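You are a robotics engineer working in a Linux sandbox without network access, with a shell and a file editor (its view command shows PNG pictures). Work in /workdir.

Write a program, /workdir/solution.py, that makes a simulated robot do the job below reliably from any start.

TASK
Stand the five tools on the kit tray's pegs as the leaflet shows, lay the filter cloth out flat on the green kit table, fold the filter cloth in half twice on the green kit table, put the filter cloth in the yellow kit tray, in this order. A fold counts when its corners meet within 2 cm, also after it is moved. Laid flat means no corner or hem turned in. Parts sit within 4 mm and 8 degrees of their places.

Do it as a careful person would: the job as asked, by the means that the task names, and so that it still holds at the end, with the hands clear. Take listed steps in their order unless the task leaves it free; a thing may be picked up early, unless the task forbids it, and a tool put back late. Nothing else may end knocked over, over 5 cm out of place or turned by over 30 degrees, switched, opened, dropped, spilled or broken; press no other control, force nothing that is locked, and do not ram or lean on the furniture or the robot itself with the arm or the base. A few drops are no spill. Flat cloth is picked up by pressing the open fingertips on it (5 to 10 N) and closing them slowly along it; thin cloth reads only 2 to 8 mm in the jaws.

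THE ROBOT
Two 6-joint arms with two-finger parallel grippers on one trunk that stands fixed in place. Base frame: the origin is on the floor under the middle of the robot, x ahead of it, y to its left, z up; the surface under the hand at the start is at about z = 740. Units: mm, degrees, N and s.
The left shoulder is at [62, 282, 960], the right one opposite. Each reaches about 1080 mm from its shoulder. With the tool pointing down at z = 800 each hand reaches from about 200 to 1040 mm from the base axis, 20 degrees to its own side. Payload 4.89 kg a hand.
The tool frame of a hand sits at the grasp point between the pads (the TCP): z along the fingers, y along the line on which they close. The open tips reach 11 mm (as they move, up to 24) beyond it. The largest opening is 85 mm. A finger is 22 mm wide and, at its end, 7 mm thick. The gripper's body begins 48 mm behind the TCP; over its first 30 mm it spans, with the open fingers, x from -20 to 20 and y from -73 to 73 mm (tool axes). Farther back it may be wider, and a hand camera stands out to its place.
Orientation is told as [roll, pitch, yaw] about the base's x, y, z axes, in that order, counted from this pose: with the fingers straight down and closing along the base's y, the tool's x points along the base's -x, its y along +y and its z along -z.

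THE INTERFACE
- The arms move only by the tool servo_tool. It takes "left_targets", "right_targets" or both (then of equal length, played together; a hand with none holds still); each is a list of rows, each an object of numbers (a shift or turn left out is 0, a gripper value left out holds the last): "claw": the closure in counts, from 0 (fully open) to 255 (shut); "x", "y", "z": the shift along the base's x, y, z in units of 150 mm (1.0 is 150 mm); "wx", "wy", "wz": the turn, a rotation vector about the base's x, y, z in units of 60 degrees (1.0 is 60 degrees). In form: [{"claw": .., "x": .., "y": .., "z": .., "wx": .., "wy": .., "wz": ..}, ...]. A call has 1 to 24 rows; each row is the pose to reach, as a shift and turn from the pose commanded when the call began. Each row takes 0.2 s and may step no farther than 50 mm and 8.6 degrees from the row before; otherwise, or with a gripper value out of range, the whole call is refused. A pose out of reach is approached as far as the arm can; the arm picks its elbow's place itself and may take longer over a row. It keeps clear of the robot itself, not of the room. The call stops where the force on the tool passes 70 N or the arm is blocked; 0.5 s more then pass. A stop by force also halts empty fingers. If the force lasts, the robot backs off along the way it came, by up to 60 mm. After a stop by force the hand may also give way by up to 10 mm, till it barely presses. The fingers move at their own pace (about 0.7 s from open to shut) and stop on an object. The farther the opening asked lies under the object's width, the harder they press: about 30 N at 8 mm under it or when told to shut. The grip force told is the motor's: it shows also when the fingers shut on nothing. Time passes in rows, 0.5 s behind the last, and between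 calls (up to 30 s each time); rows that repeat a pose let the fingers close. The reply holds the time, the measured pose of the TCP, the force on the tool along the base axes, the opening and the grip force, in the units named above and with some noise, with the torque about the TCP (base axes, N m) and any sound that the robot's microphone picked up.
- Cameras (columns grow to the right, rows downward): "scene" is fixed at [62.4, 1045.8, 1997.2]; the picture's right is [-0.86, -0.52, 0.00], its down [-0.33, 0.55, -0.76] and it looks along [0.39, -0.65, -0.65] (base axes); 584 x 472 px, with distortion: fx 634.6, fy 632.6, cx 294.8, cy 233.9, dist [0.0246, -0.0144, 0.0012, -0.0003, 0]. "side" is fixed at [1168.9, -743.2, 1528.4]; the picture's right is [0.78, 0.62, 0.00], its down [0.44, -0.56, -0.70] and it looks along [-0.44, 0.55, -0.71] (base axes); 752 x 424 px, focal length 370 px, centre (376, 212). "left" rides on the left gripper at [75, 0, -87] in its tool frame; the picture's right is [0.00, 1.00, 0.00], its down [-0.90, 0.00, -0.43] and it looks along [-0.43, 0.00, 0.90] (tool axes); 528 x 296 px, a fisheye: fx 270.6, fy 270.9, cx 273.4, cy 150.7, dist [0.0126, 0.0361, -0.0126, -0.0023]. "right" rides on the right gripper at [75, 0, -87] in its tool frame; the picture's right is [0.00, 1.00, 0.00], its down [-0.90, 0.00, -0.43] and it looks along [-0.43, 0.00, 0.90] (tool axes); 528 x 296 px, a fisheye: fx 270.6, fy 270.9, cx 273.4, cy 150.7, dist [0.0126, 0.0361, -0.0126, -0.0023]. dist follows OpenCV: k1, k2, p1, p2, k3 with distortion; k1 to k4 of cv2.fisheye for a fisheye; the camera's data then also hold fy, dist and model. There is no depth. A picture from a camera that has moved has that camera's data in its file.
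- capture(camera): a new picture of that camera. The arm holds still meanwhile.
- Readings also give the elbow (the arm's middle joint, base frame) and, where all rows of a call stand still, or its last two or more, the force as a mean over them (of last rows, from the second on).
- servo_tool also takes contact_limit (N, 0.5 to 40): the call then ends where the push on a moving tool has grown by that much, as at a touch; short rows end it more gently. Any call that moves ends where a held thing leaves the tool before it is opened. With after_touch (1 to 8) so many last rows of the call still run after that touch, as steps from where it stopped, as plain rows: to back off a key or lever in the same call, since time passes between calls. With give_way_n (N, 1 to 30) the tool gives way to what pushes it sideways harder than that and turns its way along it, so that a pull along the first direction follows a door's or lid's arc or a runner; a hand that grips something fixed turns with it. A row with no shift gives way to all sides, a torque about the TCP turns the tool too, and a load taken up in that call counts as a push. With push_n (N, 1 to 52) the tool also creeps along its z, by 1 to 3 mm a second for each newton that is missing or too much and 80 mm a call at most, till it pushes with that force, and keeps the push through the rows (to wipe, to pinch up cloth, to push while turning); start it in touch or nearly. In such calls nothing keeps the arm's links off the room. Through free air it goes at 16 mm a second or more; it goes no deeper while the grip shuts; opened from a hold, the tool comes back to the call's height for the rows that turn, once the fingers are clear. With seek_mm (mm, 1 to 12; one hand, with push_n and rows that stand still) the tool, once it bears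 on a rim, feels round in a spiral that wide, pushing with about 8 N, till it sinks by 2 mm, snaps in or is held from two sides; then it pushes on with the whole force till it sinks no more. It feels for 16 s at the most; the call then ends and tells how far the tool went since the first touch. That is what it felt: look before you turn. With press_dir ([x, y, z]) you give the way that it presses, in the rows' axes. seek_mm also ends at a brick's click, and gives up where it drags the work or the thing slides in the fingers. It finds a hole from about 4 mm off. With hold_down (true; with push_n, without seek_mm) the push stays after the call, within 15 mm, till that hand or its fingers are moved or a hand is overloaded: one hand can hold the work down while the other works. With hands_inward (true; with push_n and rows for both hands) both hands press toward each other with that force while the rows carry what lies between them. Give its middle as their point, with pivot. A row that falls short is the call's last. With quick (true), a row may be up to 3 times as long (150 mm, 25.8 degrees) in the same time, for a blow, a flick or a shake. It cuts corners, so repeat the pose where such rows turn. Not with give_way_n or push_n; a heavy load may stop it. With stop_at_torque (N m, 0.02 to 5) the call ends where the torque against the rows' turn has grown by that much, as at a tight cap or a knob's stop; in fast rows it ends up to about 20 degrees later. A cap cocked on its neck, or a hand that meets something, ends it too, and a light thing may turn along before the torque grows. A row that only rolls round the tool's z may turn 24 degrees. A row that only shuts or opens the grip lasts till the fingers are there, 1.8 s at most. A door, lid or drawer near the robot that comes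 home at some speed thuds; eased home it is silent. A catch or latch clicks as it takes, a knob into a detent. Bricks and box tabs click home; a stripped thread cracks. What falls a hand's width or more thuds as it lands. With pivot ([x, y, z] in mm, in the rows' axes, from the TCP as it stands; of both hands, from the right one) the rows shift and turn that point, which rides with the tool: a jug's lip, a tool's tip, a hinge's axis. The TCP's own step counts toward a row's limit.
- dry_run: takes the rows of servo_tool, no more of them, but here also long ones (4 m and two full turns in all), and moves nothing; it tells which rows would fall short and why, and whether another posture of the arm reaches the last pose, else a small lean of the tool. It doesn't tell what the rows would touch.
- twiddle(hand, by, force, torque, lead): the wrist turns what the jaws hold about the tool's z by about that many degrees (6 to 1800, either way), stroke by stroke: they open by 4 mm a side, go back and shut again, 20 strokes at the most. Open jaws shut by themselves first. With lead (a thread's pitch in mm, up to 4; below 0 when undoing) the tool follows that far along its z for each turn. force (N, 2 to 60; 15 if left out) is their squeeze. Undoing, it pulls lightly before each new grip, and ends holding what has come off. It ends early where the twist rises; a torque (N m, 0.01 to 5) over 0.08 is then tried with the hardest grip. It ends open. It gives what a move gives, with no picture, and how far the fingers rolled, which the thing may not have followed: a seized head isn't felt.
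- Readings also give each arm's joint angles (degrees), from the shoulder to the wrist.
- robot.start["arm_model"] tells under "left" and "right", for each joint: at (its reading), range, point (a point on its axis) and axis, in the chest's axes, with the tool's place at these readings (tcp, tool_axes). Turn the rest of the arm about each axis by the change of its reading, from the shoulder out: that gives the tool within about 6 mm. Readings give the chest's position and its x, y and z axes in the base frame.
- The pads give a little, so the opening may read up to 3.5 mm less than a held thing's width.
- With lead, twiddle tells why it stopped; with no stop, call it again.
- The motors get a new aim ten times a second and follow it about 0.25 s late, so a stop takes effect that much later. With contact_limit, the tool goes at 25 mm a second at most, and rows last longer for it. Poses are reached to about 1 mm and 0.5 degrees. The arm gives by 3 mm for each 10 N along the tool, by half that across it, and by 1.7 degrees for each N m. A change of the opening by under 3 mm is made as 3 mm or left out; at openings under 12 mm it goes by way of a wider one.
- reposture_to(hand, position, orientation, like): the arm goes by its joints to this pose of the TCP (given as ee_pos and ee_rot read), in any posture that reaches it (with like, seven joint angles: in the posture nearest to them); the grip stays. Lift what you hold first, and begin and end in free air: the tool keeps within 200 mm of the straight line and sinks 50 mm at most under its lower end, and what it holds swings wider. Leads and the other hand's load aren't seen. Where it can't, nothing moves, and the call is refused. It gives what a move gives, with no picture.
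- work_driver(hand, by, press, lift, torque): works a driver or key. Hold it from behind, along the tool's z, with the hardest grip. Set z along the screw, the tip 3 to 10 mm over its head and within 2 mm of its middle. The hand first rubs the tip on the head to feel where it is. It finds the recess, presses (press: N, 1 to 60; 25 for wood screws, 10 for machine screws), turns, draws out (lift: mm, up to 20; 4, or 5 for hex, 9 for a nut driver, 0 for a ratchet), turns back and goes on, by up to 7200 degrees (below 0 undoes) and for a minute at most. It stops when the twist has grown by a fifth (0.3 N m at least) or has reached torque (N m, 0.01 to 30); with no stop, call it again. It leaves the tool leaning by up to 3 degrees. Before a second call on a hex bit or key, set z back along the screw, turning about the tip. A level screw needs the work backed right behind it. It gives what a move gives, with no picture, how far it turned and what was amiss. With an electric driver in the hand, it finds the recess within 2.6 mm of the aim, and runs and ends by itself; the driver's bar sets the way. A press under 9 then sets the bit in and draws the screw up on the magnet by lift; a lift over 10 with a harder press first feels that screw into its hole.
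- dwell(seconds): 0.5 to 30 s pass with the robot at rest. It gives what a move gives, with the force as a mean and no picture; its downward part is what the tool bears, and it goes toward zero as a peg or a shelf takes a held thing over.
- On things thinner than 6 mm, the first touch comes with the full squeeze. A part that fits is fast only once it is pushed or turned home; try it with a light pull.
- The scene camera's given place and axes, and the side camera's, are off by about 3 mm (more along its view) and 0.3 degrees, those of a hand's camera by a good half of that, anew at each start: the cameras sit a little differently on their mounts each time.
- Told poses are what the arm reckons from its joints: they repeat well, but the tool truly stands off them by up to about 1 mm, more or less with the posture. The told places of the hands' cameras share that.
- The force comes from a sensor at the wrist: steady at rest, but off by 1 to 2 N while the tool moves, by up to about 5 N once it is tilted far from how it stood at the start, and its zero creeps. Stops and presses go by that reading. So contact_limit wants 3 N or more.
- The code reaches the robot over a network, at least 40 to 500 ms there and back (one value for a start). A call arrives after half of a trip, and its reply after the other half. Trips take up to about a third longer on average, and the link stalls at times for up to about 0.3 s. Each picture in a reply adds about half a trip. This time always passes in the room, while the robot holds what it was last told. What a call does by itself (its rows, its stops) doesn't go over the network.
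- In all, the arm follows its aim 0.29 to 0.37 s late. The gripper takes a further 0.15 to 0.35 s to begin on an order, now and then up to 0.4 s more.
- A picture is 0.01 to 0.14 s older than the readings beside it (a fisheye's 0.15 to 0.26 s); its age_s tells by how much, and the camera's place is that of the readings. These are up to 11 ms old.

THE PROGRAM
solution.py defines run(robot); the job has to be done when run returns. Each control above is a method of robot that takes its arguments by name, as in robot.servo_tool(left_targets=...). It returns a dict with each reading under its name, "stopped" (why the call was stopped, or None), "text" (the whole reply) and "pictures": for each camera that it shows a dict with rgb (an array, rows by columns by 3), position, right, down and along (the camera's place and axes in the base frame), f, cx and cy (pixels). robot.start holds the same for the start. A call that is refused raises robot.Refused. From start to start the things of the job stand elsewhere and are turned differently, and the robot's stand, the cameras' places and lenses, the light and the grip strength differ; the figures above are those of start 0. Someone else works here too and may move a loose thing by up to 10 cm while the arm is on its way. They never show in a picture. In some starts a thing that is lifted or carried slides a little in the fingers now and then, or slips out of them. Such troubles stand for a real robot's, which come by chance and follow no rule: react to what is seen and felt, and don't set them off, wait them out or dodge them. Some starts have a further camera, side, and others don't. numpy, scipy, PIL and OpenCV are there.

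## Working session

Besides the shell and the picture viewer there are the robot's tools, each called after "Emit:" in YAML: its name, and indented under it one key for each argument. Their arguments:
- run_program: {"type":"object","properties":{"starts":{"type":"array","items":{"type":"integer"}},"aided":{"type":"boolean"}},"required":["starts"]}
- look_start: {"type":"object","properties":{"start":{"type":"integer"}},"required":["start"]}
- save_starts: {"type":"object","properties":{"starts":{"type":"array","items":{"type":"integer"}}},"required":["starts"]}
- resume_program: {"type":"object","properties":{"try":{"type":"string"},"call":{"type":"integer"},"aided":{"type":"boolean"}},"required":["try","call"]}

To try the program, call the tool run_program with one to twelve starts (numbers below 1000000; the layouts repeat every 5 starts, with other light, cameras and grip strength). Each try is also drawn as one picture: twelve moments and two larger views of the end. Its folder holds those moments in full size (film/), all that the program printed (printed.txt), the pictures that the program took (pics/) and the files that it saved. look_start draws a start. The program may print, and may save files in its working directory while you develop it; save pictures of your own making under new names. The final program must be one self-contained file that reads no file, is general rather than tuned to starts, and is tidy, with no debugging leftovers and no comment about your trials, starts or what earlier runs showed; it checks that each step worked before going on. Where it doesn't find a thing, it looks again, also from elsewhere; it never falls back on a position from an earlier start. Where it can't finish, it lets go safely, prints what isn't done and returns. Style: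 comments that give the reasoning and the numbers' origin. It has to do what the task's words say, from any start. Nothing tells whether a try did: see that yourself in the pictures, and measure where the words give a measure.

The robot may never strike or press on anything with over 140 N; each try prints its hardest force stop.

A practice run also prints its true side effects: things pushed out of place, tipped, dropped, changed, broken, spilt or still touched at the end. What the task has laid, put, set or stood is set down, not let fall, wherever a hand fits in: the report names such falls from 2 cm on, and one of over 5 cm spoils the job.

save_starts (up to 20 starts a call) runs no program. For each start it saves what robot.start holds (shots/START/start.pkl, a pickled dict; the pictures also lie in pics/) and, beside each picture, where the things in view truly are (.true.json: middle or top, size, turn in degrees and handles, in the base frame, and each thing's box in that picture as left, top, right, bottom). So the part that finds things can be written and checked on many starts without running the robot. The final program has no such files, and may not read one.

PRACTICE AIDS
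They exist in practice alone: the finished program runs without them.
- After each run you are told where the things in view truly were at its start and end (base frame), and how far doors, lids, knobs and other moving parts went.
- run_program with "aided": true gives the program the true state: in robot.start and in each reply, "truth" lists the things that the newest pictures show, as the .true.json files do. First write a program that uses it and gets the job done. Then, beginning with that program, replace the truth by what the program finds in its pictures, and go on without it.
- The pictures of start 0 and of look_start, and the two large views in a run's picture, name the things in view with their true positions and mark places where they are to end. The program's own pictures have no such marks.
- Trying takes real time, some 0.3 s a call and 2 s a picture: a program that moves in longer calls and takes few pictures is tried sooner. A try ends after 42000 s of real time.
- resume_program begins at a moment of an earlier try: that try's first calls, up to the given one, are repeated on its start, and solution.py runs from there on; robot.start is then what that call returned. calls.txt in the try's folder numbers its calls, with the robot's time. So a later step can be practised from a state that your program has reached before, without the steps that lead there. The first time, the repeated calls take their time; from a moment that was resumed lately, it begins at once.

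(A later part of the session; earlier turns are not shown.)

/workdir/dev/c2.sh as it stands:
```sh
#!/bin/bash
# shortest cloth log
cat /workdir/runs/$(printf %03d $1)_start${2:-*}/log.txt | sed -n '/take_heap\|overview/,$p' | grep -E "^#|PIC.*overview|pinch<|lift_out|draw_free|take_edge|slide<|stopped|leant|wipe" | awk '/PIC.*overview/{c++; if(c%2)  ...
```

```bash
cd /workdir && cat src/45_outline.py src/60_run.py; cat src/20_vision.py
```

```text
# --------------------------------------------------------------------------
# Seeing the cloth.  Its folds hardly show, so all is read from its outline.
# --------------------------------------------------------------------------
# The filter cloth's sides, as measured when it lies flat.
LONG, SHORT = 352.0, 293.0
CELL = 2.0
CELLS = np.stack(np.meshgrid(np.arange(540, 1140, CELL), np.arange(-760, 560, CELL), indexing="ij"), -1)
# A jutting point of the outline: where, which way, and by how many square mm it is off a right-angled corner.
Tip = collections.namedtuple("Tip", "point way flaw")
# A turned-in corner takes away some 300 square mm at least; a wavy hem makes up to 130.
CLEAN = 150.0
# The two hands need this much room to work side by side.
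NARROWEST = 190.0


def inside_box(box, points):
    """How deep points lie in a rectangle (x, y, yaw, length, width)."""
    return -box_distance(box[:3], box[3:] / 2, points)


class Outline:
    """The patch of the table that the cloth covers; `near` tells it from the leaflet, which is as pale."""

    def __init__(self, bench, pictures, near, height=1.0):
        seen = np.array([picture.sample(picture.classes, level(CELLS, height)) for picture in pictures])
        pale, other = (np.isin(seen, colours).sum(axis=0) for colours in ([BEIGE, GREY], [BLUE, YELLOW]))
        bare = (seen == GREEN).any(axis=0) | (other >= np.maximum(pale, 1))
        rows, columns = np.moveaxis(np.round((CELLS - GRID[0, 0]) / GRID_STEP).astype(int), -1, 0)
        on_table = bench.top[rows, columns] & (CELLS[..., 0] > bench.front + RIM + 2)
        labels, count = ndimage.label(ndimage.binary_opening((pale > 0) & ~bare & on_table, np.ones((4, 4))))
        patches = [i for i, size in enumerate(np.bincount(labels.ravel())) if i and size * CELL ** 2 > 3000]
        if not patches:
            raise Trouble("the cloth is not in sight")
        self.mask = labels == min(patches, key=lambda i: np.linalg.norm(CELLS[labels == i] - near, axis=1).min())
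        self.mask = ndimage.binary_fill_holes(ndimage.binary_dilation(self.mask, iterations=2) & (pale > 0) & ~bare & on_table)
        self.cells = CELLS[self.mask]
        self.middle = self.cells.mean(axis=0)
        # 1 for cloth, -1 for none, 0 where no picture tells.
        self.votes = np.where(self.mask, 1.0, -1.0 * bare)

    def _fit(self, inside, window, start, steps):
        """Fit a shape, given by how deep points lie inside it; gives its numbers and the area that it gets wrong."""
        near = window & (self.votes != 0)
        points, votes = CELLS[near], self.votes[near]

        def cover(numbers):
            return np.clip(0.5 + inside(numbers, points) / CELL, 0, 1)
        best = climb(lambda numbers: cover(numbers) @ votes, start, steps, 5)
        return best, np.abs(cover(best) - (votes > 0)).sum() * CELL ** 2

    def corner(self, point, way, steps=(4, 4, 8)):
        """The right-angled corner that fits best near a guess."""
        def inside(tip, points):
            return ((tip[:2] - points) @ np.array([heading(tip[2] - 45), heading(tip[2] + 45)]).T).min(axis=-1)
        tip, flaw = self._fit(inside, box_distance(point - 14 * heading(way), 38.0, CELLS) < 0, [*point, way], steps)
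        # A tip that is cut off is the plainest sign of a turned-in corner, so it counts twice.
        return Tip(tip[:2], tip[2], flaw + np.linalg.norm(self.cells - tip[:2], axis=1).min() ** 2)

    def tips(self):
        """The places where cloth fills the least of a circle about the outline."""
        contours, _ = cv2.findContours(self.mask.astype(np.uint8), cv2.RETR_EXTERNAL, cv2.CHAIN_APPROX_NONE)
        columns, rows = max(contours, key=len)[:, 0].T
        disc = cv2.getStructuringElement(cv2.MORPH_ELLIPSE, (31, 31)).astype(np.float32)
        filled = cv2.filter2D((self.votes >= 0).astype(np.float32), -1, disc / disc.sum())[rows, columns]
        filled = np.minimum(filled, 0.05 + cv2.filter2D(self.mask.astype(np.float32), -1, disc / disc.sum())[rows, columns])
        jutting = (filled == ndimage.minimum_filter1d(filled, 31, mode="wrap")) & (filled < 0.43)
        tips = []
        for point in CELLS[rows[jutting], columns[jutting]]:
            if all(dist(point, tip.point) > 20 for tip in tips):
                behind = self.cells[np.linalg.norm(self.cells - point, axis=1) < 40].mean(axis=0)
                tips.append(self.corner(point, bearing(point - behind)))
        return tips

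    def rectangle(self):
        """The nearest rectangle: its place, with the yaw of its longer side, its sides, and its four corners."""
        middle, sides, yaw = cv2.minAreaRect(self.cells.astype(np.float32))
        found, _ = self._fit(inside_box, box_distance(middle, 0.75 * max(sides), CELLS) < 0,
                             [*middle, yaw + 90 * (sides[1] > sides[0]), max(sides), min(sides)], [2, 2, 1, 4, 4])
        return found[:3], found[3:], self._corners_of(found, [(1, 1), (-1, 1), (-1, -1), (1, -1)])

    def _corners_of(self, box, signs):
        """A clean corner is fitted for itself; a turned-in one is put where the box has it."""
        guesses = [(from_frame(box, sign * box[3:] / 2), box[2] + bearing(sign)) for sign in signs]
        return [tip if tip.flaw < 1.5 * CLEAN and dist(tip.point, guess[0]) < 14 else self.corner(*guess, steps=(0, 0, 0))
                for guess, tip in zip(guesses, itertools.starmap(self.corner, guesses))]

    def sides(self):
        """The long straight stretches: their first and last corner and their flaw; the cloth lies to their left."""
        depth, seen = 60.0, []
        for first, last in itertools.permutations(self.tips, 2):
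            span = last.point - first.point
            middle = (first.point + last.point) / 2 + depth / 2 * left_of(unit(span))
            strip = np.r_[middle, bearing(span), np.linalg.norm(span), depth]
            if strip[3] < NARROWEST or self.mask[inside_box(strip, CELLS) > 0].mean() < 0.75:
                continue
            window = box_distance(np.r_[from_frame(strip, (0, -35)), strip[2]], strip[3:] / 2 + (60, 20), CELLS) < 0
            strip, flaw = self._fit(inside_box, window, strip, [4, 4, 2, 8, 0])
            if flaw < 2200 and NARROWEST < strip[3] < LONG + 12 and all(dist(strip[:2], other) > 40 for other in seen):
                seen.append(strip[:2])
                yield *self._corners_of(strip, [(-1, -1), (1, -1)]), flaw

    def notches(self):
        """Where nearly open cloth falls short of its full size: the points of that, the ways out and the depths."""
        place, _, corners = self.rectangle()
        border = [tip.point for tip in corners if tip.flaw > CLEAN]
        border += [from_frame(place, np.multiply(point, (LONG, SHORT)) / 2)
                   for along in (-0.8, 0.0, 0.8) for end in (-1, 1) for point in ((along, end), (end, along))]
        for point in border:
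            apart = np.linalg.norm(self.cells - point, axis=1)
            if apart.min() > (5 if any(point is tip.point for tip in corners) else 8):
                yield point, bearing(point - self.cells[apart < apart.min() + 10].mean(axis=0)), apart.min()

# --------------------------------------------------------------------------
# The job.
# --------------------------------------------------------------------------
def stand_clear(bench):
    """Lower what a hand may still hold, let go, and take the hands away from the table."""
    rig = bench.rig
    for hand in HANDS:
        if rig.squeeze(hand) > 1 and rig.gap(hand) > ONE_LAYER:
            rig.move(hand, above(rig.pos(hand), 30), speed=25, contact_limit=TOUCH)
            rig.jaws({hand: min(rig.gap(hand) + 30, MAX_GAP)})
    bench.travel(PARKED)


def run(robot):
    bench = Bench(Rig(robot))
    tool_work, cloth_work = ToolWork(bench), ClothWork(bench)
    off_their_pegs, stowed = bench.tools, False
    try:
        try:
            bench.survey()
        except Trouble:
            bench.survey(len(LOOKOUTS))
        off_their_pegs = tool_work.stand_all()
        stowed = cloth_work.finish()
        off_their_pegs = tool_work.misplaced()
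    except Trouble as trouble:
        print(f"giving up: {trouble}")
    try:
        stand_clear(bench)
    except Trouble as trouble:
        print(f"the hands are not clear: {trouble}")
    for tool in off_their_pegs:
        print(f"not done: the {tool.name} is not seen on its peg")
    if not stowed:
        print("not done: the filter cloth is not seen folded in the tray")

# --------------------------------------------------------------------------
# Seeing: only the hand cameras are used, since the others stand anywhere.
# --------------------------------------------------------------------------
HIDDEN, GREEN, BLUE, ORANGE, YELLOW, DARK, GREY, BEIGE = range(8)
TABLE_RGB = np.array([92.0, 162.0, 132.0])


class Picture:
    """A hand camera's picture, with the camera's model and a colour class for each pixel."""

    def __init__(self, data, gap, mount_error=np.zeros(6)):
        self.rgb = np.ascontiguousarray(data["rgb"], dtype=np.uint8)
        self.told_origin = np.array(data["position"], float)
        self.told_axes = np.array([data["right"], data["down"], data["along"]], float)
        self.focal = np.array([data["f"], data.get("fy", data["f"])], float)
        self.centre = np.array([data["cx"], data["cy"]], float)
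        # The lens as a table: a ray's angle off the axis against its radius in the picture.
        self.angles = np.linspace(0.0, 1.45, 400)
        k = np.array(data.get("dist", np.zeros(5)), float)
        if data.get("model") == "fisheye":
            self.radii = self.angles * np.polyval([k[3], k[2], k[1], k[0], 1.0], self.angles ** 2)
        else:
            flat = np.tan(self.angles)
            self.radii = np.maximum.accumulate(flat * np.polyval([k[-1], k[1], k[0], 1.0], flat ** 2))
        self.remount(mount_error)
        self.tint = self._balanced()
        self.classes = self._classified(gap)

    def remount(self, error):
        """Correct the told pose by a shift (mm) and a turn (degrees) in the camera's own axes."""
        self.origin = self.told_origin + error[:3] @ self.told_axes
        self.axes = Rotation.from_rotvec(error[3:], degrees=True).as_matrix() @ self.told_axes

    def _pixels(self, local):
        side = np.maximum(np.hypot(local[..., 0], local[..., 1]), 1e-9)
        radius = np.interp(np.arctan2(side, local[..., 2]), self.angles, self.radii)
        return local[..., :2] * (radius / side)[..., None] * self.focal + self.centre

    def project(self, points):
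        """Pixels of base-frame points; those beside or behind the camera land outside the picture."""
        return self._pixels((np.asarray(points, float) - self.origin) @ self.axes.T)

    def rays(self, pixels):
        flat = (np.asarray(pixels, float) - self.centre) / self.focal
        radius = np.maximum(np.linalg.norm(flat, axis=-1), 1e-9)
        angle = np.interp(radius, self.radii, self.angles)
        return np.concatenate([flat * (np.sin(angle) / radius)[..., None], np.cos(angle)[..., None]], -1) @ self.axes

    def on_level(self, pixels, height):
        """Where the rays through these pixels meet the level so high over the table."""
        rays = self.rays(pixels)
        length = (TABLE_Z + height - self.origin[2]) / np.minimum(rays[..., 2], -1e-3)
        return (self.origin + rays * length[..., None])[..., :2]

    def sample(self, image, points, smooth=False):
        """The image's values at a grid of base-frame points; 0 outside the picture."""
        return cv2.remap(image, self.project(points).astype(np.float32), None,
                         cv2.INTER_LINEAR if smooth else cv2.INTER_NEAREST)

    def _balanced(self):
        """Exposure and colour cast are taken out by scaling the table top to its usual green."""
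        soft = cv2.GaussianBlur(self.rgb.astype(np.float32), (0, 0), 0.7)
        r, g, b = np.moveaxis(soft, -1, 0)
        table = (g > 1.25 * r) & (g > 1.03 * b) & (b > 1.05 * r) & (g > 50)
        if table.sum() < 1500:
            return soft
        lit = table & (g >= np.median(g[table]))
        gain = TABLE_RGB / np.median(soft[lit], axis=0)
        # Cameras also differ in saturation, which is no cast: the cast is put right only in part.
        return soft * (gain[1] * np.clip(gain / gain[1], 0.88, 1.14) ** 0.5).astype(np.float32)

    def _classified(self, gap):
        r, g, b = np.moveaxis(self.tint, -1, 0)
        classes = np.where((r > 1.04 * b) | (g > 175), BEIGE, GREY).astype(np.uint8)
        classes[(b < 0.5 * g) & (r > 0.9 * g)] = YELLOW
        classes[(g > 1.22 * r) & (g > 0.95 * b)] = GREEN
        classes[(self.tint.max(axis=-1) < 50) | ((self.tint.max(axis=-1) < 74) & (g - r < 25))] = DARK
        classes[(r > 1.55 * g + 8) & (r > b)] = ORANGE
        classes[(b > 1.12 * g + 8) & (b > 1.45 * r + 8)] = BLUE
        # The fingers: pad, its bracket and the link down to the body, as (x, from y, to y, z).
        tip = tip_reach(gap)
        half = gap / 2
        levels = [(13, half - 2.5, half + 10.5, tip + 2), (14, half - 2.5, half + 18, tip - 18),
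                  (15, half - 2.5, half + 22, tip - 38), (20, half - 2, half + 33, tip - 47), (20, 8, half / 2 + 50, -52)]
        for sign, pair in itertools.product((1, -1), zip(levels, levels[1:])):
            corners = np.array([(sx * x, sign * y, z) for x, *ys, z in pair for y in ys for sx in (1, -1)])
            pixels = self._pixels((corners - CAMERA_IN_TOOL) @ CAMERA_AXES.T)
            cv2.fillConvexPoly(classes, cv2.convexHull(np.round(pixels).astype(np.int32)), HIDDEN)
        return classes

    def patches(self, colours, least):
        """The pixels (column, row) of each patch of these colours, the largest first."""
        mask = cv2.morphologyEx(np.isin(self.classes, colours).astype(np.uint8), cv2.MORPH_OPEN, np.ones((3, 3)))
        _, labels, stats, _ = cv2.connectedComponentsWithStats(mask)
        order = 1 + np.argsort(-stats[1:, cv2.CC_STAT_AREA])
        return [np.argwhere(labels == i)[:, ::-1] for i in order if stats[i, cv2.CC_STAT_AREA] >= least]


def loft(*levels):
    """A solid as rings of points, from (height, half length, half width, corner radius) levels."""
    angle = np.radians(np.concatenate([np.linspace(0.01, 89.99, 6) + 90 * i for i in range(4)]))
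    way = np.stack([np.cos(angle), np.sin(angle)], -1)
    return np.array([np.c_[np.sign(way) * [a - r, b - r] + way * r, np.full(len(way), z)] for z, a, b, r in levels])


def resting(rings, place):
    """Rotation and foot of a solid on the table.

    A place is (x, y, yaw); that of a fallen tool goes on with its tilt, its spin and how high it is propped up.
    """
    x, y, yaw, tilt, spin, propped = np.r_[place, 0.0, 0.0, 0.0][:6]
    rot = Rotation.from_euler("ZYZ", [yaw, tilt, spin], degrees=True).as_matrix()
    return rot, np.array([x, y, TABLE_Z + abs(propped) - (rings @ rot[2]).min()])


def silhouette(picture, rings):
    """A solid's outline, filled, at twice the picture's resolution, and the colour classes there."""
    pixels = picture.project(rings)
    size = picture.classes.shape[::-1]
    low = np.clip(np.floor(pixels.min(axis=(0, 1))).astype(int) - 6, 0, np.subtract(size, 1))
    high = np.clip(np.ceil(pixels.max(axis=(0, 1))).astype(int) + 7, low + 1, size)
    classes = cv2.resize(picture.classes[low[1]:high[1], low[0]:high[0]], None, fx=2, fy=2,
                         interpolation=cv2.INTER_NEAREST)
    mask = np.zeros_like(classes)
    fine = np.round(((pixels - low) * 2 + 0.5) * 8).astype(np.int32)
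    for i in range(len(fine) - 1):
        cv2.fillConvexPoly(mask, cv2.convexHull(fine[i:i + 2].reshape(-1, 2)), 1, shift=3)
    return mask, classes


def class_counts(mask, classes):
    return cv2.calcHist([classes], [0], mask, [8], [0, 8]).ravel()


def climb(score, start, steps, rounds):
    """Maximise by trying steps along each axis, halving them each round."""
    best = np.array(start, float)
    value = score(best)
    for scale in 0.5 ** np.arange(rounds):
        for _ in range(8):
            before = value
            for step in np.diag(steps)[np.flatnonzero(steps)] * scale:
                for trial in (best + step, best - step):
                    trial_value = score(trial)
                    if trial_value > value:
                        best, value = trial, trial_value
                        break
            if value == before:
                break
    return best


class Thing:
    """A rigid thing that is known by its shape and its colours."""

    def __init__(self, name, rings, colours, marks):
        self.name = name
        self.rings = rings
        self.height = rings[-1, 0, 2]
        self.half = rings.max(axis=(0, 1))[:2]
        self.round = abs(rings[-1, :, 0].max() - rings[-1, :, 1].max()) < 1
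        self.colours = list(colours)
        # Marks: (colours, least share of the outline that they fill).
        self.marks = marks
        self.weights = np.full(8, -0.5)
        self.weights[[HIDDEN, GREEN]] = 0.0, -1.0
        self.weights[self.colours] = 1.0
        self.place = None

    def solid(self, place, floor=0.0):
        rot, foot = resting(self.rings, place)
        return self.rings @ rot.T + foot + floor * UP

    def fit(self, pictures, place, step=8.0, rounds=6, floor=0.0):
        """The place nearby at which the outline covers most of the thing's colours and least else."""
        def score(trial):
            solid = self.solid(trial, floor)
            return sum(class_counts(*silhouette(picture, solid)) @ self.weights for picture in pictures)
        spin = 0.0 if self.round else min(3.0, 60.0 / self.half.max())
        steps = [1.0, 1.0, spin] if len(place) == 3 else [1.0, 1.0, 1.0, 0.5, spin, 0.5 * (len(pictures) > 1)]
        return climb(score, place, step * np.array(steps), rounds)

    def match(self, pictures, solid, marks=()):
        """Near 1 where the thing's colours fill this solid's outlines and end there; 0 or less if not."""
        inside, around = np.zeros(8), np.zeros(8)
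        for picture in pictures:
            mask, classes = silhouette(picture, solid)
            inside += class_counts(mask, classes)
            around += class_counts(cv2.dilate(mask, np.ones((19, 19))) - cv2.dilate(mask, np.ones((7, 7))), classes)
        inside[HIDDEN] = around[HIDDEN] = 0.0
        if inside.sum() < 800 or any(inside[colours].sum() < share * inside.sum() for colours, share in marks):
            return 0.0
        return inside[self.colours].sum() / inside.sum() - around[self.colours].sum() / max(around.sum(), 1.0)


class Tool(Thing):
    """A tool, with the height at which it is gripped and its width there."""

    def __init__(self, name, levels, colours, marks, grip_height, grip_width, soft=False):
        # All tools begin with the same socket, 37 mm wide and 32 mm high.
        levels = [level if len(level) == 4 else (*level, level[1], level[1]) for level in [(0, 18.6), (32, 18.3), *levels]]
        super().__init__(name, loft(*levels), colours, marks)
        self.grip_height = grip_height
        self.grip_width = grip_width
        self.soft = soft

    def opening(self, width):
        """The opening to ask for; a full squeeze would press a rubber socket oval, too narrow for its peg."""
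        return width - 2.7 if self.soft else 0.0


def make_tools():
    """The tools in the leaflet's order, which is also that of their pegs from left to right.

    The shapes are measured from side views; a flat mouth lies along the tool's own x.
    """
    return [
        Tool("crevice tool", [(57, 16.8, 5, 5), (135, 14.8, 4.6, 4.5)], [DARK], [([DARK], 0.7)], 108, 14),
        Tool("blower cone", [(78, 7.2), (104, 4.8)], [ORANGE], [([ORANGE], 0.6)], 100, 15),
        Tool("dusting brush", [(52, 25), (76, 27.3)], [DARK, BEIGE], [([DARK], 0.15), ([BEIGE], 0.15)], 70, 54),
        Tool("stepped adaptor", [(34, 16), (50, 15.7), (52, 13.5), (66, 13.2), (68, 11), (82, 10.8)],
             [BLUE, DARK], [([BLUE], 0.55)], 60, 34, soft=True),
        Tool("upholstery tool", [(52, 23, 13, 10), (74, 32, 8.5, 4)], [GREY, ORANGE, DARK],
             [([GREY, ORANGE], 0.35), ([GREY], 0.15)], 78, 29),
    ]
```

```bash
cd /workdir && cat src/30_world.py
```

```text
# --------------------------------------------------------------------------
# The bench: what stands where, and how the hands get about without touching it.
# --------------------------------------------------------------------------
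# The tray's own x points from the cloth's compartment to the pegs; measured from close pictures.
PEGS = np.array([(113.0, y) for y in (100.0, 55.7, 2.0, -51.4, -97.3)])
PEG_TOP, TRAY_FLOOR, TRAY_WALL = 25.5, 4.0, 30.0
COMPARTMENT = np.array([-43.0, 0.0])
# The green mat ends this far short of the table's edge.
RIM = 4.0
# Places from which the hands look over the table (TCP x, y, height), nearest first.
LOOKOUTS = [{"left": (730, 200, 290), "right": (730, -420, 290)},
            {"left": (770, 380, 270), "right": (700, -90, 270)},
            {"left": (690, 40, 250), "right": (770, -560, 270)}]
PARKED = {"left": (above((580, 460), 250), facing(0)), "right": (above((600, -520), 250), facing(0))}
# All of the table top that the arms can reach, as a grid.
GRID_STEP = 6.0
GRID = np.stack(np.meshgrid(np.arange(480, 1200, GRID_STEP), np.arange(-860, 660, GRID_STEP), indexing="ij"), -1)


def level(points, height):
    """Points of the table top, raised to a height."""
    points = np.asarray(points, float)
    return np.concatenate([points, np.full(points.shape[:-1] + (1,), TABLE_Z + height)], -1)


def from_frame(place, points):
    ahead = heading(place[2])
    return np.asarray(place[:2]) + np.asarray(points) @ np.array([ahead, left_of(ahead)])


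def box_distance(place, half, points):
    """Distance of points from a rectangle on the table, or a disc if `half` is one number; negative inside."""
    if np.ndim(half) == 0:
        return np.linalg.norm(points - np.asarray(place[:2]), axis=-1) - half
    ahead = heading(place[2])
    beyond = np.abs((points - np.asarray(place[:2])) @ np.array([ahead, left_of(ahead)]).T) - half
    return np.linalg.norm(np.maximum(beyond, 0.0), axis=-1) + np.minimum(beyond.max(axis=-1), 0.0)


def clearance(obstacles, centres, radii):
    """The least distance between spheres and upright boxes (place, half size, height)."""
    least = 1000.0
    for place, half, height in obstacles:
        aside = box_distance(place, half, centres[:, :2])
        over = centres[:, 2] - TABLE_Z - height
        apart = np.hypot(np.maximum(aside, 0), np.maximum(over, 0)) + np.minimum(np.maximum(aside, over), 0)
        least = min(least, float((apart - radii).min()))
    return least


def find_peg(picture, guess, reach=9.0):
    """The middle of the peg top near a guess, or None.  The top is a bright disc, 27 mm wide."""
    span = np.arange(-reach - 20, reach + 20.1, 0.5)
    patch = np.asarray(guess) + np.stack(np.meshgrid(span, span, indexing="ij"), -1)
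    light = picture.sample(np.ascontiguousarray(picture.tint[..., 1]), level(patch, PEG_TOP), smooth=True)
    yellow = picture.sample(picture.classes, level(patch, PEG_TOP)) == YELLOW
    radius = np.hypot(*np.meshgrid(*[np.arange(-18, 18.1, 0.5)] * 2))
    disc, ring = radius < 13, (radius > 15) & (radius < 18)
    contrast = cv2.filter2D(np.log(light + 20), -1, disc / disc.sum() - ring / ring.sum())
    contrast[cv2.filter2D(yellow.astype(np.float32), -1, (radius < 15) / (radius < 15).sum()) < 0.97] = 0
    contrast[np.linalg.norm(patch - guess, axis=-1) > reach] = 0
    peak = np.unravel_index(contrast.argmax(), contrast.shape)
    if contrast[peak] < 0.1:
        return None
    # Along each ray the top ends where it first gets a tenth darker; a circle is fitted to these ends.
    ways = np.array([heading(a) for a in range(0, 360, 6)])
    radii = np.arange(8, 19, 0.2)
    rays = ndimage.map_coordinates(light, np.moveaxis(peak + 2 * ways[:, None] * radii[:, None], -1, 0), order=1)
    darker = rays < 0.9 * np.median(rays[:, :8])
    ends = (ways * radii[darker.argmax(axis=1)][:, None])[darker.any(axis=1)]
    if len(ends) < 30:
        return None
    circle = optimize.least_squares(lambda c: np.linalg.norm(ends - c[:2], axis=1) - c[2], [0, 0, 13.5],
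                                    loss="soft_l1", f_scale=0.5)
    good = 11.5 < circle.x[2] < 16 and np.median(np.abs(circle.fun)) < 0.8
    return patch[peak] + circle.x[:2] if good else None


class Bench:
    """What is known of the table and the things on it."""

    def __init__(self, rig):
        self.rig = rig
        self.tools = make_tools()
        self.tray = Thing("kit tray", loft((0, 157, 127, 2), (TRAY_WALL, 157, 127, 2)), [YELLOW], [([YELLOW], 0.3)])
        self.bin = Thing("cloth bin", loft((0, 110, 135, 2), (45, 110, 135, 2)), [BLUE], [([BLUE], 0.2)])
        self.front = None
        self.top = None
        self.green = np.zeros(GRID.shape[:2], bool)
        self.heap = None
        self.gauged = False

    # ---- getting about ----

    def obstacles(self, but=None):
        boxes = [] if self.heap is None else [self.heap]
        for thing in [self.tray, self.bin, *self.tools]:
            if thing is but or thing.place is None:
                continue
            if thing not in self.tools:
                for side in np.array([(1, 0), (-1, 0), (0, 1), (0, -1)]):
                    wall = np.r_[from_frame(thing.place, side * (thing.half - 3)), thing.place[2]]
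                    boxes.append((wall, np.where(side, 3.0, thing.half), thing.height))
                if thing is self.tray:
                    row = np.r_[from_frame(thing.place, (PEGS[0, 0], 0)), thing.place[2]]
                    boxes.append((row, thing.half - (PEGS[0, 0], 0), PEG_TOP))
            elif len(thing.place) == 3:
                boxes.append((thing.place, thing.half[0] if thing.round else thing.half, thing.height + TRAY_FLOOR))
            else:
                middle = from_frame(thing.place, [thing.height / 2, 0])
                boxes.append((np.r_[middle, thing.place[2]], np.array([thing.height / 2, thing.half[0]]), 56.0))
        return boxes

    def room(self, points, but=None):
        """How far points of the table top are from the nearest thing."""
        boxes = [(box.place, box.half, 0) for box in (self.tray, self.bin) if box.place is not None]
        return np.min([box_distance(place, half, np.asarray(points)) for place, half, _ in boxes + self.obstacles(but)], axis=0)

    def route(self, hand, pos, rot, lowest=0.0):
        """Waypoints to a pose: up, across at the lowest height that clears everything, and down."""
        start, turned = self.rig.aim[hand]
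        pos = np.asarray(pos, float)
        middle = (start + pos) / 2
        # The wrist must not roll through its end stop, which lies opposite the arm's own bearing.
        rolls = [wrap(bearing(tool_axes(r)[:, 1]) - 90 - outward(hand, p) - 10 * SIDE[hand])
                 for p, r in ((start, turned), (pos, rot))]
        if abs(rolls[0] - rolls[1]) > 150:
            halfway = facing(outward(hand, middle) + 10 * SIDE[hand] + np.mean(rolls))
        else:
            halfway = between((start, turned), (pos, rot), 0.5)[1]
        obstacles, gap = self.obstacles(), self.rig.gap(hand)
        for height in np.arange(max(lowest, 70.0), max(lowest, 190.0) + 1, 20.0):
            way = [(above(p, max(p[2] - TABLE_Z, height)), r) for p, r in ((start, turned), (middle, halfway), (pos, rot))]
            if all(clearance(obstacles, *hand_spheres(p, r, gap)) > 14 for p, r in poses_along(way)):
                break
        return [(p, within_reach(hand, p, r, 3.0)) for p, r in way] + [(pos, rot)]

    def low_way(self, start, goal, tool):
        """Spots, 24 mm apart, that lead a tool round the other things and keep it off the table's edge."""
        radius = min(tool.half.max(), 28.0)
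        inland = ndimage.distance_transform_edt(self.top) * GRID_STEP
        toll = 1 + np.clip(130 - inland, 0, None) ** 2 / 500 + 500.0 * (GRID[..., 0] > max(start[0], goal[0]) + 60)
        for place, half, height in self.obstacles(but=tool):
            apart = box_distance(place, half, GRID) - radius
            toll += (height / 45) ** 2 * (np.clip(40 - apart, 0, 35) ** 2 / 700 + 8.0 * (apart < 6))
        index = np.arange(toll.size).reshape(toll.shape)
        pairs = [(index[:-1], index[1:]), (index[:, :-1], index[:, 1:]),
                 (index[:-1, :-1], index[1:, 1:]), (index[:-1, 1:], index[1:, :-1])]
        first, second = (np.concatenate([pair[i].ravel() for pair in pairs]) for i in (0, 1))
        cells, toll = GRID.reshape(-1, 2), toll.ravel()
        cost = np.linalg.norm(cells[first] - cells[second], axis=1) * (toll[first] + toll[second])
        here, there = (np.linalg.norm(cells - p[:2], axis=1).argmin() for p in (start, goal))
        graph = sparse.coo_matrix((cost, (first, second)), shape=(len(cells), len(cells)))
        _, onward = csgraph.dijkstra(graph, directed=False, indices=there, return_predecessors=True)
        way = [here]
        while way[-1] != there:
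            way.append(onward[way[-1]])
        line = ndimage.uniform_filter1d(np.vstack([start[:2], start[:2], cells[way[1:-1]], goal, goal]), 3, axis=0)
        run = np.r_[0.0, np.linalg.norm(np.diff(line, axis=0), axis=1).cumsum()]
        marks = np.linspace(0.0, run[-1], 2 + int(run[-1] / 24))
        return np.stack([np.interp(marks, run, column) for column in line.T], -1)

    def travel(self, goals, gap=None, lowest=0.0):
        """Take empty hands to poses."""
        goals = {hand: goal for hand, goal in goals.items()
                 if dist(goal[0], self.rig.aim[hand][0]) > 0.3 or (goal[1] * self.rig.aim[hand][1].inv()).magnitude() > 0.01}
        routes = {hand: self.route(hand, *goal, lowest) for hand, goal in goals.items()}
        if len(routes) == 2 and self.rig.closest(routes) < 20:
            in_turn = [{hand: way + way[-1:] * len(way) if hand == first else [self.rig.aim[hand]] * len(way) + way
                        for hand, way in routes.items()} for first in HANDS]
            routes = max(routes, *in_turn, key=lambda paths: round(self.rig.closest(paths)))
        stopped = routes and self.rig.follow(routes, gap=gap)
        if stopped:
            raise Trouble(stopped)

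    def park(self, hand):
        self.travel({hand: PARKED[hand]})

    def travel_alone(self, hand, pos, rot, gap=MAX_GAP, lowest=0.0):
        """Take one hand to a pose and the other out of its way."""
        other = OTHER[hand]
        if dist(self.rig.aim[other][0][:2], pos[:2]) < 300 and dist(self.rig.aim[hand][0][:2], pos[:2]) < 250:
            self.park(other)
        self.travel({hand: (pos, rot), other: PARKED[other]}, gap, lowest)

    # ---- finding things ----

    def look_over(self, count):
        """Pictures of the table from so many lookouts per hand."""
        pictures = []
        for spots in LOOKOUTS[:count]:
            self.travel({hand: (above(spot, spot[2]), facing(0, -10)) for hand, spot in spots.items()}, MAX_GAP, 190)
            pictures += [self.rig.picture(hand) for hand in HANDS]
        return pictures

    def survey(self, count=2):
        """Find the table's outline, the tray, the bin and the tools afresh."""
        pictures = self.look_over(count)
        seen = np.array([picture.sample(picture.classes, level(GRID, 0)) for picture in pictures])
        self.green |= ndimage.binary_opening((seen == GREEN).any(axis=0), iterations=2)
        labels, _ = ndimage.label(self.green)
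        cells = np.argwhere(labels == 1 + np.bincount(labels.ravel(), minlength=2)[1:].argmax())
        if len(cells) < 2000:
            raise Trouble("the green table is not in sight")
        hull = cv2.convexHull(cells[:, ::-1].astype(np.int32))
        self.top = cv2.fillConvexPoly(np.zeros(labels.shape, np.uint8), hull, 1) > 0
        # The mat begins, on average, half a cell before its first cell.
        middle = np.abs(GRID[0, :, 1] + 100) < 300
        self.front = float(np.mean(GRID[self.top.argmax(axis=0)[middle], 0, 0])) - RIM - GRID_STEP / 2
        self.bin.place = self.find_box(self.bin, pictures)
        tray = self.find_box(self.tray, pictures)
        if tray is None:
            raise Trouble("the kit tray is not in sight")
        if tray is not self.tray.place:
            self.tray.place, self.gauged = tray, False
        for tool in self.tools:
            tool.place = self.find_tool(tool, pictures)
        self.heap = self.find_heap(pictures)
        return pictures

    def find_heap(self, pictures):
        """A box round the heaped cloth: beige that hides the table, nearer to the bin than the leaflet is."""
        seen = np.array([picture.sample(picture.classes, level(GRID, 30.0)) for picture in pictures])
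        covered = (seen == BEIGE).any(axis=0) & ~np.isin(seen, [GREEN, BLUE]).any(axis=0) & self.top
        labels, count = ndimage.label(ndimage.binary_opening(covered, iterations=2))
        patches = [cells for cells in (GRID[labels == i + 1] for i in range(count)) if len(cells) > 120]
        if not patches or self.bin.place is None:
            return None
        cells = min(patches, key=lambda cells: dist(cells.mean(axis=0), self.bin.place[:2]))
        middle, size, yaw = cv2.minAreaRect(cells.astype(np.float32))
        return np.r_[middle, yaw], np.array(size) / 2, 90.0

    def find_box(self, box, pictures, keep=0.93):
        """A box covers the cells at which no picture shows the table, neither at its foot nor at its rim."""
        seen = np.array([p.sample(p.classes, level(GRID, h)) for p in pictures for h in (0.0, box.height)])
        table = (seen == GREEN).any(axis=0)
        coloured = np.isin(seen, box.colours).any(axis=0) & ~table & self.top
        labels, _ = ndimage.label(ndimage.binary_closing(coloured, iterations=2))
        cells = GRID[labels == 1 + np.bincount(labels.ravel(), minlength=2)[1:].argmax()]
        if len(cells) < 300:
            return None
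        middle, _, yaw = cv2.minAreaRect(cells.astype(np.float32))
        near = np.linalg.norm(GRID - middle, axis=-1) < 300
        points, votes = GRID[near], (1.0 * coloured - table)[near]

        def score(place):
            return np.clip(0.5 - box_distance(place, box.half, points) / GRID_STEP, 0, 1) @ votes
        place = max((climb(score, [*middle, yaw + turn], [16, 16, 8], 6) for turn in (0, 90)), key=score)
        # A box that is seen only in part fits in more ways than one: it stays where it was if that fits as well.
        if box.place is not None and score(box.place) > keep * score(place):
            return box.place
        return np.r_[place[:2], wrap(place[2], 180)]

    def candidates(self, tool, pictures, heights):
        """Patches of the table over which, at these heights, the pictures show only the tool's colours."""
        seen = np.array([picture.sample(picture.classes, level(GRID, h)) for picture in pictures for h in heights])
        # One cell's leeway, as the cameras are off by a few mm and the crevice tool is thin.
        fitting = ndimage.binary_dilation(np.isin(seen, tool.colours), np.ones((1, 3, 3))).sum(axis=0)
        likely = (fitting >= 0.8 * (seen != HIDDEN).sum(axis=0)) & np.isin(seen, tool.marks[0][0]).any(axis=0)
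        likely &= self.top & (np.linalg.norm(np.abs(GRID) - ARM_BASE[:2], axis=-1) < 1150)
        if BLUE in tool.colours and self.bin.place is not None:
            likely &= box_distance(self.bin.place, self.bin.half, GRID) > 12
        labels, count = ndimage.label(likely)
        patches = [GRID[labels == i + 1] for i in range(count)]
        return sorted((cells for cells in patches if 3 <= len(cells) <= 500), key=len, reverse=True)[:6]

    def floor(self, xy):
        """The height of what a thing stands on there."""
        for box, height in ((self.tray, TRAY_FLOOR), (self.bin, 8.0)):
            if box.place is not None and box_distance(box.place, box.half, np.asarray(xy[:2])) < 0:
                return height
        return 0.0

    def find_tool(self, tool, pictures):
        """The place, standing or fallen, that explains the pictures best; None if none does."""
        def tried(guess, rounds):
            floor = self.floor(guess)
            views = sorted((p for p in pictures if p.sample(p.classes, level([[guess[:2]]], 20))[0, 0] != HIDDEN),
                           key=lambda p: dist(p.origin, above(guess, 0)))[:2]
            place = tool.fit(views, guess, rounds=rounds, floor=floor)
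            solid = tool.solid(place, floor)
            # A sliver that peeps out from behind a finger proves nothing.
            shown = max((np.mean(p.sample(p.classes, solid) != HIDDEN) for p in views), default=0.0)
            return tool.match(views, solid, tool.marks) * min(shown / 0.7, 1.0), place

        if tool.place is not None:
            quality, place = tried(tool.place, 5)
            if quality > 0.8:
                return place
        found = [] if tool.place is None else [(quality, place)]
        found += [tried([*cells.mean(axis=0), yaw], 3)
                  for cells in self.candidates(tool, pictures, tool.height * np.array([0.15, 0.45, 0.75]))
                  for yaw in ((0,) if tool.round else (0, 90))]
        quality, place = max(found, key=lambda item: item[0], default=(0.0, None))
        if quality < 0.8:
            for cells in self.candidates(tool, pictures, [18.0]):
                middle = cells.mean(axis=0)
                lengthwise = bearing(np.linalg.svd(cells - middle, full_matrices=False)[2][0])
                for turn in (0, 90, 180, 270) if len(cells) > 25 else ():
                    foot = middle - 0.45 * tool.height * heading(lengthwise + turn)
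                    worth, fallen = tried([*foot, lengthwise + turn, 90, 90, 0], 3)
                    found.append((worth - 0.05, fallen))
            quality, place = max(found, key=lambda item: item[0], default=(0.0, None))
        return tried(place, 6)[1] if quality > 0.6 else None

    def gauge_tray(self):
        """Place the tray by its pegs, seen with the wrist at three rolls.

        The camera's mounting error turns with the wrist and the pegs don't, so both come out.
        """
        in_tray = sum(tool.place is not None and self.floor(tool.place) == TRAY_FLOOR for tool in self.tools)
        height = 190 if in_tray else 120
        for flip in (0, 180):
            place = self.tray.place + [0, 0, flip]
            sights = []
            for roll in (-80, 0, 90):
                pos = above(from_frame(place, PEGS[2]) + 25 * heading(self.tray.place[2] + roll), height)
                self.travel_alone("right", pos, within_reach("right", pos, facing(self.tray.place[2] + roll)))
                picture = self.rig.picture("right")
                for peg in PEGS:
                    found = find_peg(picture, from_frame(place, peg), 14.0)
                    if found is not None:
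                        sights.append((picture, picture.project(above(found, PEG_TOP)), peg))
            if len(sights) >= max(len(PEGS) - in_tray, 1):
                break
        else:
            raise Trouble("the pegs are not in sight")
        # How far the tray's yaw and the mounting error may be off; the latter, once found, stays as it is.
        known = self.rig.mount_error["right"]
        spread = np.r_[2.0, np.repeat([2.0, 0.2], 3) * (0.1 if known.any() else 1.0)]

        def misfit(unknown):
            errors = [(unknown[2:] - np.r_[place[2], known]) / spread]
            for picture, pixel, peg in sights:
                picture.remount(unknown[3:])
                errors.append((picture.on_level(pixel, PEG_TOP) - from_frame(unknown[:3], peg)) / 0.4)
            return np.concatenate(errors)
        solved = optimize.least_squares(misfit, np.r_[place, np.zeros(6)], loss="soft_l1").x
        self.tray.place, self.rig.mount_error["right"] = solved[:3], solved[3:]
        self.gauged = True

    def gauge_box(self, box):
        """Place the tray or the bin anew, by two views from above it."""
        if box.place is None:
            return
        hand, pictures = "left" if box.place[1] > 0 else "right", []
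        for aside in (70, -70):
            pos = above((min(box.place[0], 800.0), box.place[1] + aside), 260)
            self.travel_alone(hand, pos, within_reach(hand, pos, facing(0)), gap=0.0)
            pictures.append(self.rig.picture(hand))
        found = self.find_box(box, pictures, keep=0.985)
        box.place = box.place if found is None else found

    def follow_boxes(self, pictures):
        """Find the tray or the bin again if the table shows where it stood."""
        for box in (self.tray, self.bin):
            if box.place is not None:
                cells = level(GRID[box_distance(box.place, box.half, GRID) < -8][None], 0)
                if np.any([picture.sample(picture.classes, cells) == GREEN for picture in pictures], axis=0).sum() > 25:
                    self.gauge_box(box)

    def gauge_front(self, picture):
        """Place the table's front edge more finely, by a picture from above it."""
        xs, ys = self.front + np.arange(-15, 25, 0.5), picture.origin[1] + np.arange(-200, 201, 5.0)
        seen = picture.sample(picture.classes, level(np.stack(np.meshgrid(xs, ys, indexing="ij"), -1), 0))
        plain = (seen[0] != HIDDEN) & (seen[0] != GREEN) & (seen[-10:] == GREEN).all(axis=0)
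        if plain.sum() > 10:
            self.front = float(np.median(xs[(seen[:, plain] == GREEN).argmax(axis=0)])) - RIM

    def peg(self, tool):
        return from_frame(self.tray.place, PEGS[self.tools.index(tool)])

    def on_peg(self, tool):
        return tool.place is not None and len(tool.place) == 3 and dist(tool.place[:2], self.peg(tool)) < 12
```

```bash
cd /workdir && cat dev/show.py dev/whole.sh dev/mk.sh dev/exp.py; ls runs | tail -8; ls runs/041*; python3 dev/show.py 41 8 44,48,52,56,62,66,70,74,78,82,86 3 520; bash dev/c2.sh 41 8 | cut -c1-220 | head -120
```

```text
from util import *
# show.py run start idxlist [cols] [width]
run=int(sys.argv[1]) if sys.argv[1]!='last' else int(sorted(glob.glob('/workdir/runs/*'))[-1].split('/')[-1][:3])
a=sys.argv[2:]+[None]*5
S=shots(run,None if a[0] in(None,'-') else a[0]); cols,w=int(a[2] or 3),int(a[3] or 440)
idx=range(len(S)) if a[1] in(None,'-') else [i for t in a[1].split(',') for i in (range(int(t.split(':')[0]),min(len(S),int(t.split(':')[1])+1)) if ':' in t else [int(t)])]
ims=[]
for k in idx:
    i=cv2.imread(S.files[k]); s=min(w/i.shape[1],w*0.565/i.shape[0]); i=cv2.resize(i,None,fx=s,fy=s,interpolation=cv2.INTER_AREA if s<1 else cv2.INTER_CUBIC)
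    cv2.putText(i,'%d %s %s'%(k,S.meta[k]['cam'],S.meta[k]['where']),(2,12),0,0.45,(255,0,255),1); ims.append(i)
cv2.imwrite('/workdir/tmp/a.png',mont(ims,cols))
#!/bin/bash
/workdir/dev/mk.sh <<E
LIMIT=${1:-3600}; REPEAT=${2:-4}
_run=run
def run(robot):
    _run(spy(robot))
E
#!/bin/bash
# usage: dev/mk.sh < main   -> solution.py = src + dbg + main
cd /workdir; cat src/*.py dev/dbg.py dev/exp.py - > solution.py; python3 -m py_compile solution.py; date

def rep(c=None):
    c=c or ('side' if 'side' in SPY.start['pictures'] or HASSIDE else 'scene')
    C=cloth(c)
    if C is not None:
        t=[t for t in SPY.truth if t['name']=='filter cloth'][0]
        _print(SPY.n,(C-[0,0,740]).astype(int).tolist(),'spread',int(max(dist(a,b) for a in C for b in C)),t['lies_open'],t['top_z']-740,'gaps',SPY.last['left_finger_gap'],SPY.last['right_finger_gap'])
    return C
HASSIDE=False
def watch(cls,*names,cam=None):
    for n in names:
        def w(self,*a,_f=getattr(cls,n),**k):
            try: return _f(self,*a,**k)
            finally: _print(_f.__name__,end=' '); rep(cam)
        setattr(cls,n,w)
def quick(robot,tray,mount,bin,near,folds):
    rig,b=setup(robot,tray,mount,False); b.bin.place=np.array(bin,float); b.front=599.
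    b.top=(GRID[...,0]>603)&(GRID[...,1]>-736)&(GRID[...,1]<536)
    for t in b.tools: t.place=np.r_[b.peg(t),ToolWork(b).wanted_yaw(t)]
    c=ClothWork(b); c.near=np.array(near,float); c.in_bin=False; c.folds=folds; return c
034_start7
035_start7
036_start7
037_start7
038_start7
039_start7
040_start7
041_start8
calls.txt
film
film.png
log.txt
meta.pkl
pics
printed.txt
solution.py
149 t269/901 lift_out<empty_bin R [823.1,116.0,75.8] [0,-30,55] g0.0/34
150 t270/925 lift_out<empty_bin R [822.8,116.0,71.9] [0,-31,55] g0.0/32
151 t287/1090 draw_free<lift_out L [926.4,239.5,436.0] [0,-20,-12] g3.5/38
152 t288/1103 lift_out<empty_bin R [823.0,116.0,102.6] [0,-29,55] g0.0/33
165 PIC 44 left  [[693,127,4],[774,203,16],[795,324,1],[675,106,1]] 0.29 48.0
# folds 0 excess [-141.4 -138.8] fill 0.950 flaws [3906, 947, 138, 610] [729.1 238.2 105.3]
# plans (1817, [768, 360], [830, 166], 1, 0, None) (2271, [673, 343], [653, 119], -1, 180, None)
# left corner [673.2 343.3] -225 89 -> [675.2 337.3] -225 156
# right corner [653.5 119.2] -140 597 -> [673.3 103. ] -113 96
170 t326/1467 pinch<take_corners L [722.9,320.6,29.4] [0,0,-91] g4.0/41 R [703.1,131.3,27.4] [0,0,-95] g1.6/33
172 t334/1606 stretch<lay_open L [698.6,7.8,347.0] [0,0,-85] g4.0/42 R [698.7,-308.8,344.7] [0,0,-89] g1.6/33 stopped in row 19 (left hand): TOUCH
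175 t343/1744 unpinch<lay_open L [639.5,30.5,26.8] [0,0,-85] g44.0/1 R [639.7,-277.8,22.5] [0,0,-89] g44.8/1
181 PIC 48 right  [[631,-245,2],[804,-42,1],[729,86,4],[785,9,1]] 0.38 41.0
# folds 0 excess [ -80.9 -157.3] fill 1.073 flaws [851, 1286, 4243, 1245] [711.  -59.8  85.7]
# plans (2202, [791, 59], [635, -238], 0, 0, None) (2236, [821, 10], [635, -238], 0, 0, None) (2392, [722, 97], [635, -238], 0, 180, None) (2708, [643, 87], [635, -2
# right corner [ 635.2 -238.2] -108 278 -> [ 639.2 -237.5] -110 234
# left corner [791.2  59.5] 54 436 -> [779.   63.5] 71 505
186 t367/1866 pinch<take_corners L [759.8,15.0,24.9] [0,0,-36] g2.9/6 R [640.4,-180.9,27.7] [0,-36,-18] g1.9/5
188 t373/1931 stretch<lay_open L [701.6,-2.9,346.8] [0,0,-8] g2.9/7 R [687.9,-299.4,349.1] [0,-36,10] g1.9/5 stopped in row 11 (right hand): TOUCH
190 t381/2012 unpinch<lay_open L [794.4,92.4,22.9] [0,0,-8] g44.8/1 R [781.6,-242.8,27.4] [0,-36,9] g43.5/1
196 PIC 52 right  [[802,-248,1],[614,-87,4],[596,111,-44],[822,60,1]] 0.7 30.0
# folds 0 excess [-49.8 -58.2] fill 0.941 flaws [218, 1716, 1027, 219] [708.2 -45.9  83.8]
# plans (1393, [589, 112], [579, -171], -1, 180, 293.0) (1655, [836, 89], [800, -249], 1, 0, 352.0) (1799, [597, 113], [823, 96], 1, 0, None) (1878, [595, 111], [799
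# right corner [ 800.4 -249.1] -55 136 -> [ 801.2 -248.1] -54 218
# left corner [836.5  89.6] 39 644 -> [821.   92.9] 44 204
201 t402/2121 pinch<take_corners L [789.6,86.7,34.0] [0,-20,-95] g17.9/42 R [757.6,-226.3,27.8] [0,8,-100] g4.8/11
203 t407/2193 stretch<lay_open L [698.1,24.6,288.6] [-1,-20,-90] g17.9/42 R [698.4,-321.3,287.3] [0,8,-95] g4.5/8 stopped in row 7 (right hand): TOUCH
205 t418/2358 unpinch<lay_open L [771.9,88.0,31.1] [1,-19,-90] g44.8/0 R [771.9,-257.1,24.9] [0,8,-95] g43.5/0
211 PIC 56 right  [[748,-257,20],[590,-269,-85],[589,77,-106],[751,48,1]] 0.58 36.0
# folds 0 excess [  -3.7 -134.9] fill 0.962 flaws [81, 36, 50, 268] [681.6 -88.5  92.1]
# plans (859, [754, 90], [767, -262], 1, 0, 352.0) (1836, [757, 91], [600, -266], 0, 180, None) (1913, [757, 91], [767, -262], 0, 0, None) (3396, [566, 79], [757, 90
# left corner [757.2  91. ] 48 250 -> [759.8  94.5] 53 329
# right corner [ 600. -266.] -132 135 -> [ 603. -267.] -132 69
220 t445/2497 pinch<take_corners L [713.1,58.6,26.9] [1,-32,-42] g1.9/42 R [640.4,-227.4,26.1] [0,0,-42] g2.9/8
222 t450/2570 stretch<lay_open L [690.2,23.2,348.4] [-1,-32,-25] g1.9/41 R [702.3,-315.1,346.9] [0,0,-26] g2.9/9 stopped in row 9 (left hand): TOUCH
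225 t463/2797 unpinch<lay_open L [663.3,124.0,25.0] [0,-32,-25] g44.0/2 R [655.3,-247.9,24.7] [0,0,-26] g44.5/0
231 PIC 62 right  [[798,-193,1],[678,-286,1],[800,28,24],[704,138,1]] 0.53 24.0
# folds 0 excess [  23.4 -142.1] fill 0.970 flaws [131, 973, 4830, 5907] [702.4 -65.   88. ]
# plans (1604, [623, 121], [799, -197], 0, 0, None) (1639, [805, 31], [679, -286], 0, 0, None) (1714, [702, 145], [799, -197], 0, 0, None) (1778, [623, 121], [679, -
# right corner [ 799.5 -197. ] -36 94 -> [ 800.  -194.8] -38 152
# left corner [623.  121.8] 143 102 -> [625.5 121. ] 143 150
236 t486/2993 pinch<take_corners L [661.7,77.0,27.2] [0,36,-126] g3.2/42 R [757.7,-162.1,26.7] [0,0,53] g2.4/15
238 t490/3090 stretch<lay_open L [690.4,-13.9,348.5] [0,36,-146] g2.9/41 R [701.0,-289.7,346.2] [1,0,34] g2.4/16 stopped in row 5 (right hand): TOUCH
240 t499/3233 unpinch<lay_open L [730.8,60.6,29.4] [0,36,-146] g43.5/0 R [766.4,-248.2,24.4] [0,0,34] g44.5/1
246 PIC 66 right  [[789,-274,1],[592,-213,-97],[622,117,1],[749,28,6]] 0.68 32.0
# folds 0 excess [ -16. -103.] fill 1.005 flaws [986, 1058, 622, 2242] [702. -91.  90.]
# plans (798, [607, 107], [598, -237], -1, 180, 352.0) (1471, [788, -274], [598, -237], 1, 0, None) (1561, [598, -237], [788, -274], -1, 180, None) (1612, [621, 118]
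# left corner [607.6 107.7] -226 299 -> [609.6 111.7] -230 296
# right corner [ 598.3 -237.8] -146 119 -> [ 593.3 -237.8] -146 241
251 t522/3342 pinch<take_corners L [655.3,90.5,25.5] [0,0,-91] g2.4/35 R [648.2,-231.6,26.4] [0,0,-102] g2.4/10
255 t533/3455 unpinch<lay_open L [641.0,45.3,23.8] [0,0,-90] g43.5/0 R [641.2,-273.4,25.3] [0,0,-100] g43.5/1
261 PIC 70 right  [[776,-297,59],[701,-261,1],[614,69,4],[847,-33,1]] 0.72 59.0
# folds 0 excess [-16.3 -24.5] fill 0.853 flaws [479, 5676, 146, 1668] [ 712.1 -130.7   73. ]
# plans (1114, [883, -35], [793, -319], 1, 0, 293.0) (1994, [623, 67], [615, -284], -1, 180, 352.0) (1998, [796, -317], [604, -284], 1, 0, None) (2088, [604, -284], 
# left corner [623.4  67.8] -226 500 -> [626.4  67.8] -232 320
# right corner [ 615.6 -284.6] -136 561 -> [ 602.9 -271.6] -161 129
266 t556/3564 pinch<take_corners L [670.7,50.3,26.3] [0,0,-91] g2.9/10 R [664.8,-269.9,27.3] [0,1,-91] g2.9/7
270 t567/3681 unpinch<lay_open L [642.0,43.8,24.8] [0,0,-90] g43.5/0 R [642.2,-276.2,24.9] [0,0,-90] g44.0/0
276 PIC 74 right  [[793,-295,58],[759,-265,1],[684,66,10],[850,-31,1]] 0.64 58.0
# folds 0 excess [-17.6 -88.8] fill 1.005 flaws [1568, 1890, 947, 1218] [ 748.6 -137.8   79.6]
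# plans (1202, [652, 59], [644, -300], -1, 180, 352.0) (1349, [885, -28], [806, -321], 1, 0, 293.0) (2083, [863, 10], [646, -300], 0, 0, None) (2145, [650, 58], [646
# left corner [652.5  59. ] -226 314 -> [653.5  57. ] -226 293
# right corner [ 644.8 -300.1] -136 163 -> [ 644.3 -307.4] -144 252
281 t590/3787 pinch<take_corners L [699.8,41.0,25.8] [0,0,-91] g4.0/42 R [692.8,-280.0,28.8] [0,-12,-91] g6.1/16
285 t601/3897 unpinch<lay_open L [642.0,44.2,23.4] [0,0,-90] g44.0/1 R [641.2,-279.3,26.1] [1,-12,-90] g44.8/1
291 PIC 78 right  [[733,-227,8],[733,-264,1],[649,61,20],[817,-27,1]] 0.58 26.0
# folds 0 excess [ -23.4 -102.7] fill 0.985 flaws [1234, 115, 3148, 1498] [ 722.4 -131.1   88.6]
# plans (1207, [626, 58], [628, -293], -1, 180, 352.0) (1263, [851, -21], [780, -285], 1, 0, 293.0) (2041, [833, 6], [628, -294], 0, 0, None) (2118, [623, 55], [628,
# left corner [626.1  58.7] -224 373 -> [627.4  56.5] -215 267
# right corner [ 628.4 -293.6] -142 99 -> [ 631.9 -305.8] -137 136
296 t626/3998 pinch<take_corners L [674.3,42.8,26.1] [0,0,-90] g4.0/42 R [678.8,-278.6,28.7] [0,-12,-97] g4.5/42
300 t636/4119 unpinch<lay_open L [641.9,43.7,23.8] [0,0,-90] g44.5/0 R [643.0,-275.4,25.7] [0,-12,-98] g44.0/2
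306 PIC 82 right  [[721,-227,7],[722,-255,1],[637,62,21],[806,-29,1]] 0.56 27.0
# folds 0 excess [ -31.5 -110.2] fill 1.007 flaws [1159, 111, 4033, 2273] [ 714.1 -125.    93. ]
# plans (1096, [609, 61], [632, -294], -1, 180, 352.0) (1577, [842, -28], [765, -287], 1, 0, 293.0) (1994, [812, 15], [631, -293], 0, 0, None) (2009, [608, 60], [631
# left corner [609.6  62. ] -220 286 -> [610.4  58.5] -212 209
# right corner [ 632.4 -294.6] -140 76 -> [ 632.6 -304.1] -140 128
311 t659/4221 pinch<take_corners L [659.9,45.4,26.2] [0,0,-86] g4.0/42 R [682.8,-287.9,28.4] [0,-12,-96] g3.5/16
315 t670/4370 unpinch<lay_open L [642.9,58.2,23.6] [0,0,-90] g44.8/0 R [644.7,-273.6,25.8] [0,-12,-100] g44.5/2
321 PIC 86 right  [[730,-238,4],[790,-235,1],[644,74,18],[801,-31,1]] 0.5 28.0
# folds 0 excess [ -24.  -136.7] fill 1.017 flaws [1512, 127, 4251, 2291] [ 713.2 -121.    90. ]
336 t708/4529 pinch<take_heap R [682.2,-127.0,27.1] [0,0,25] g1.6/41
```

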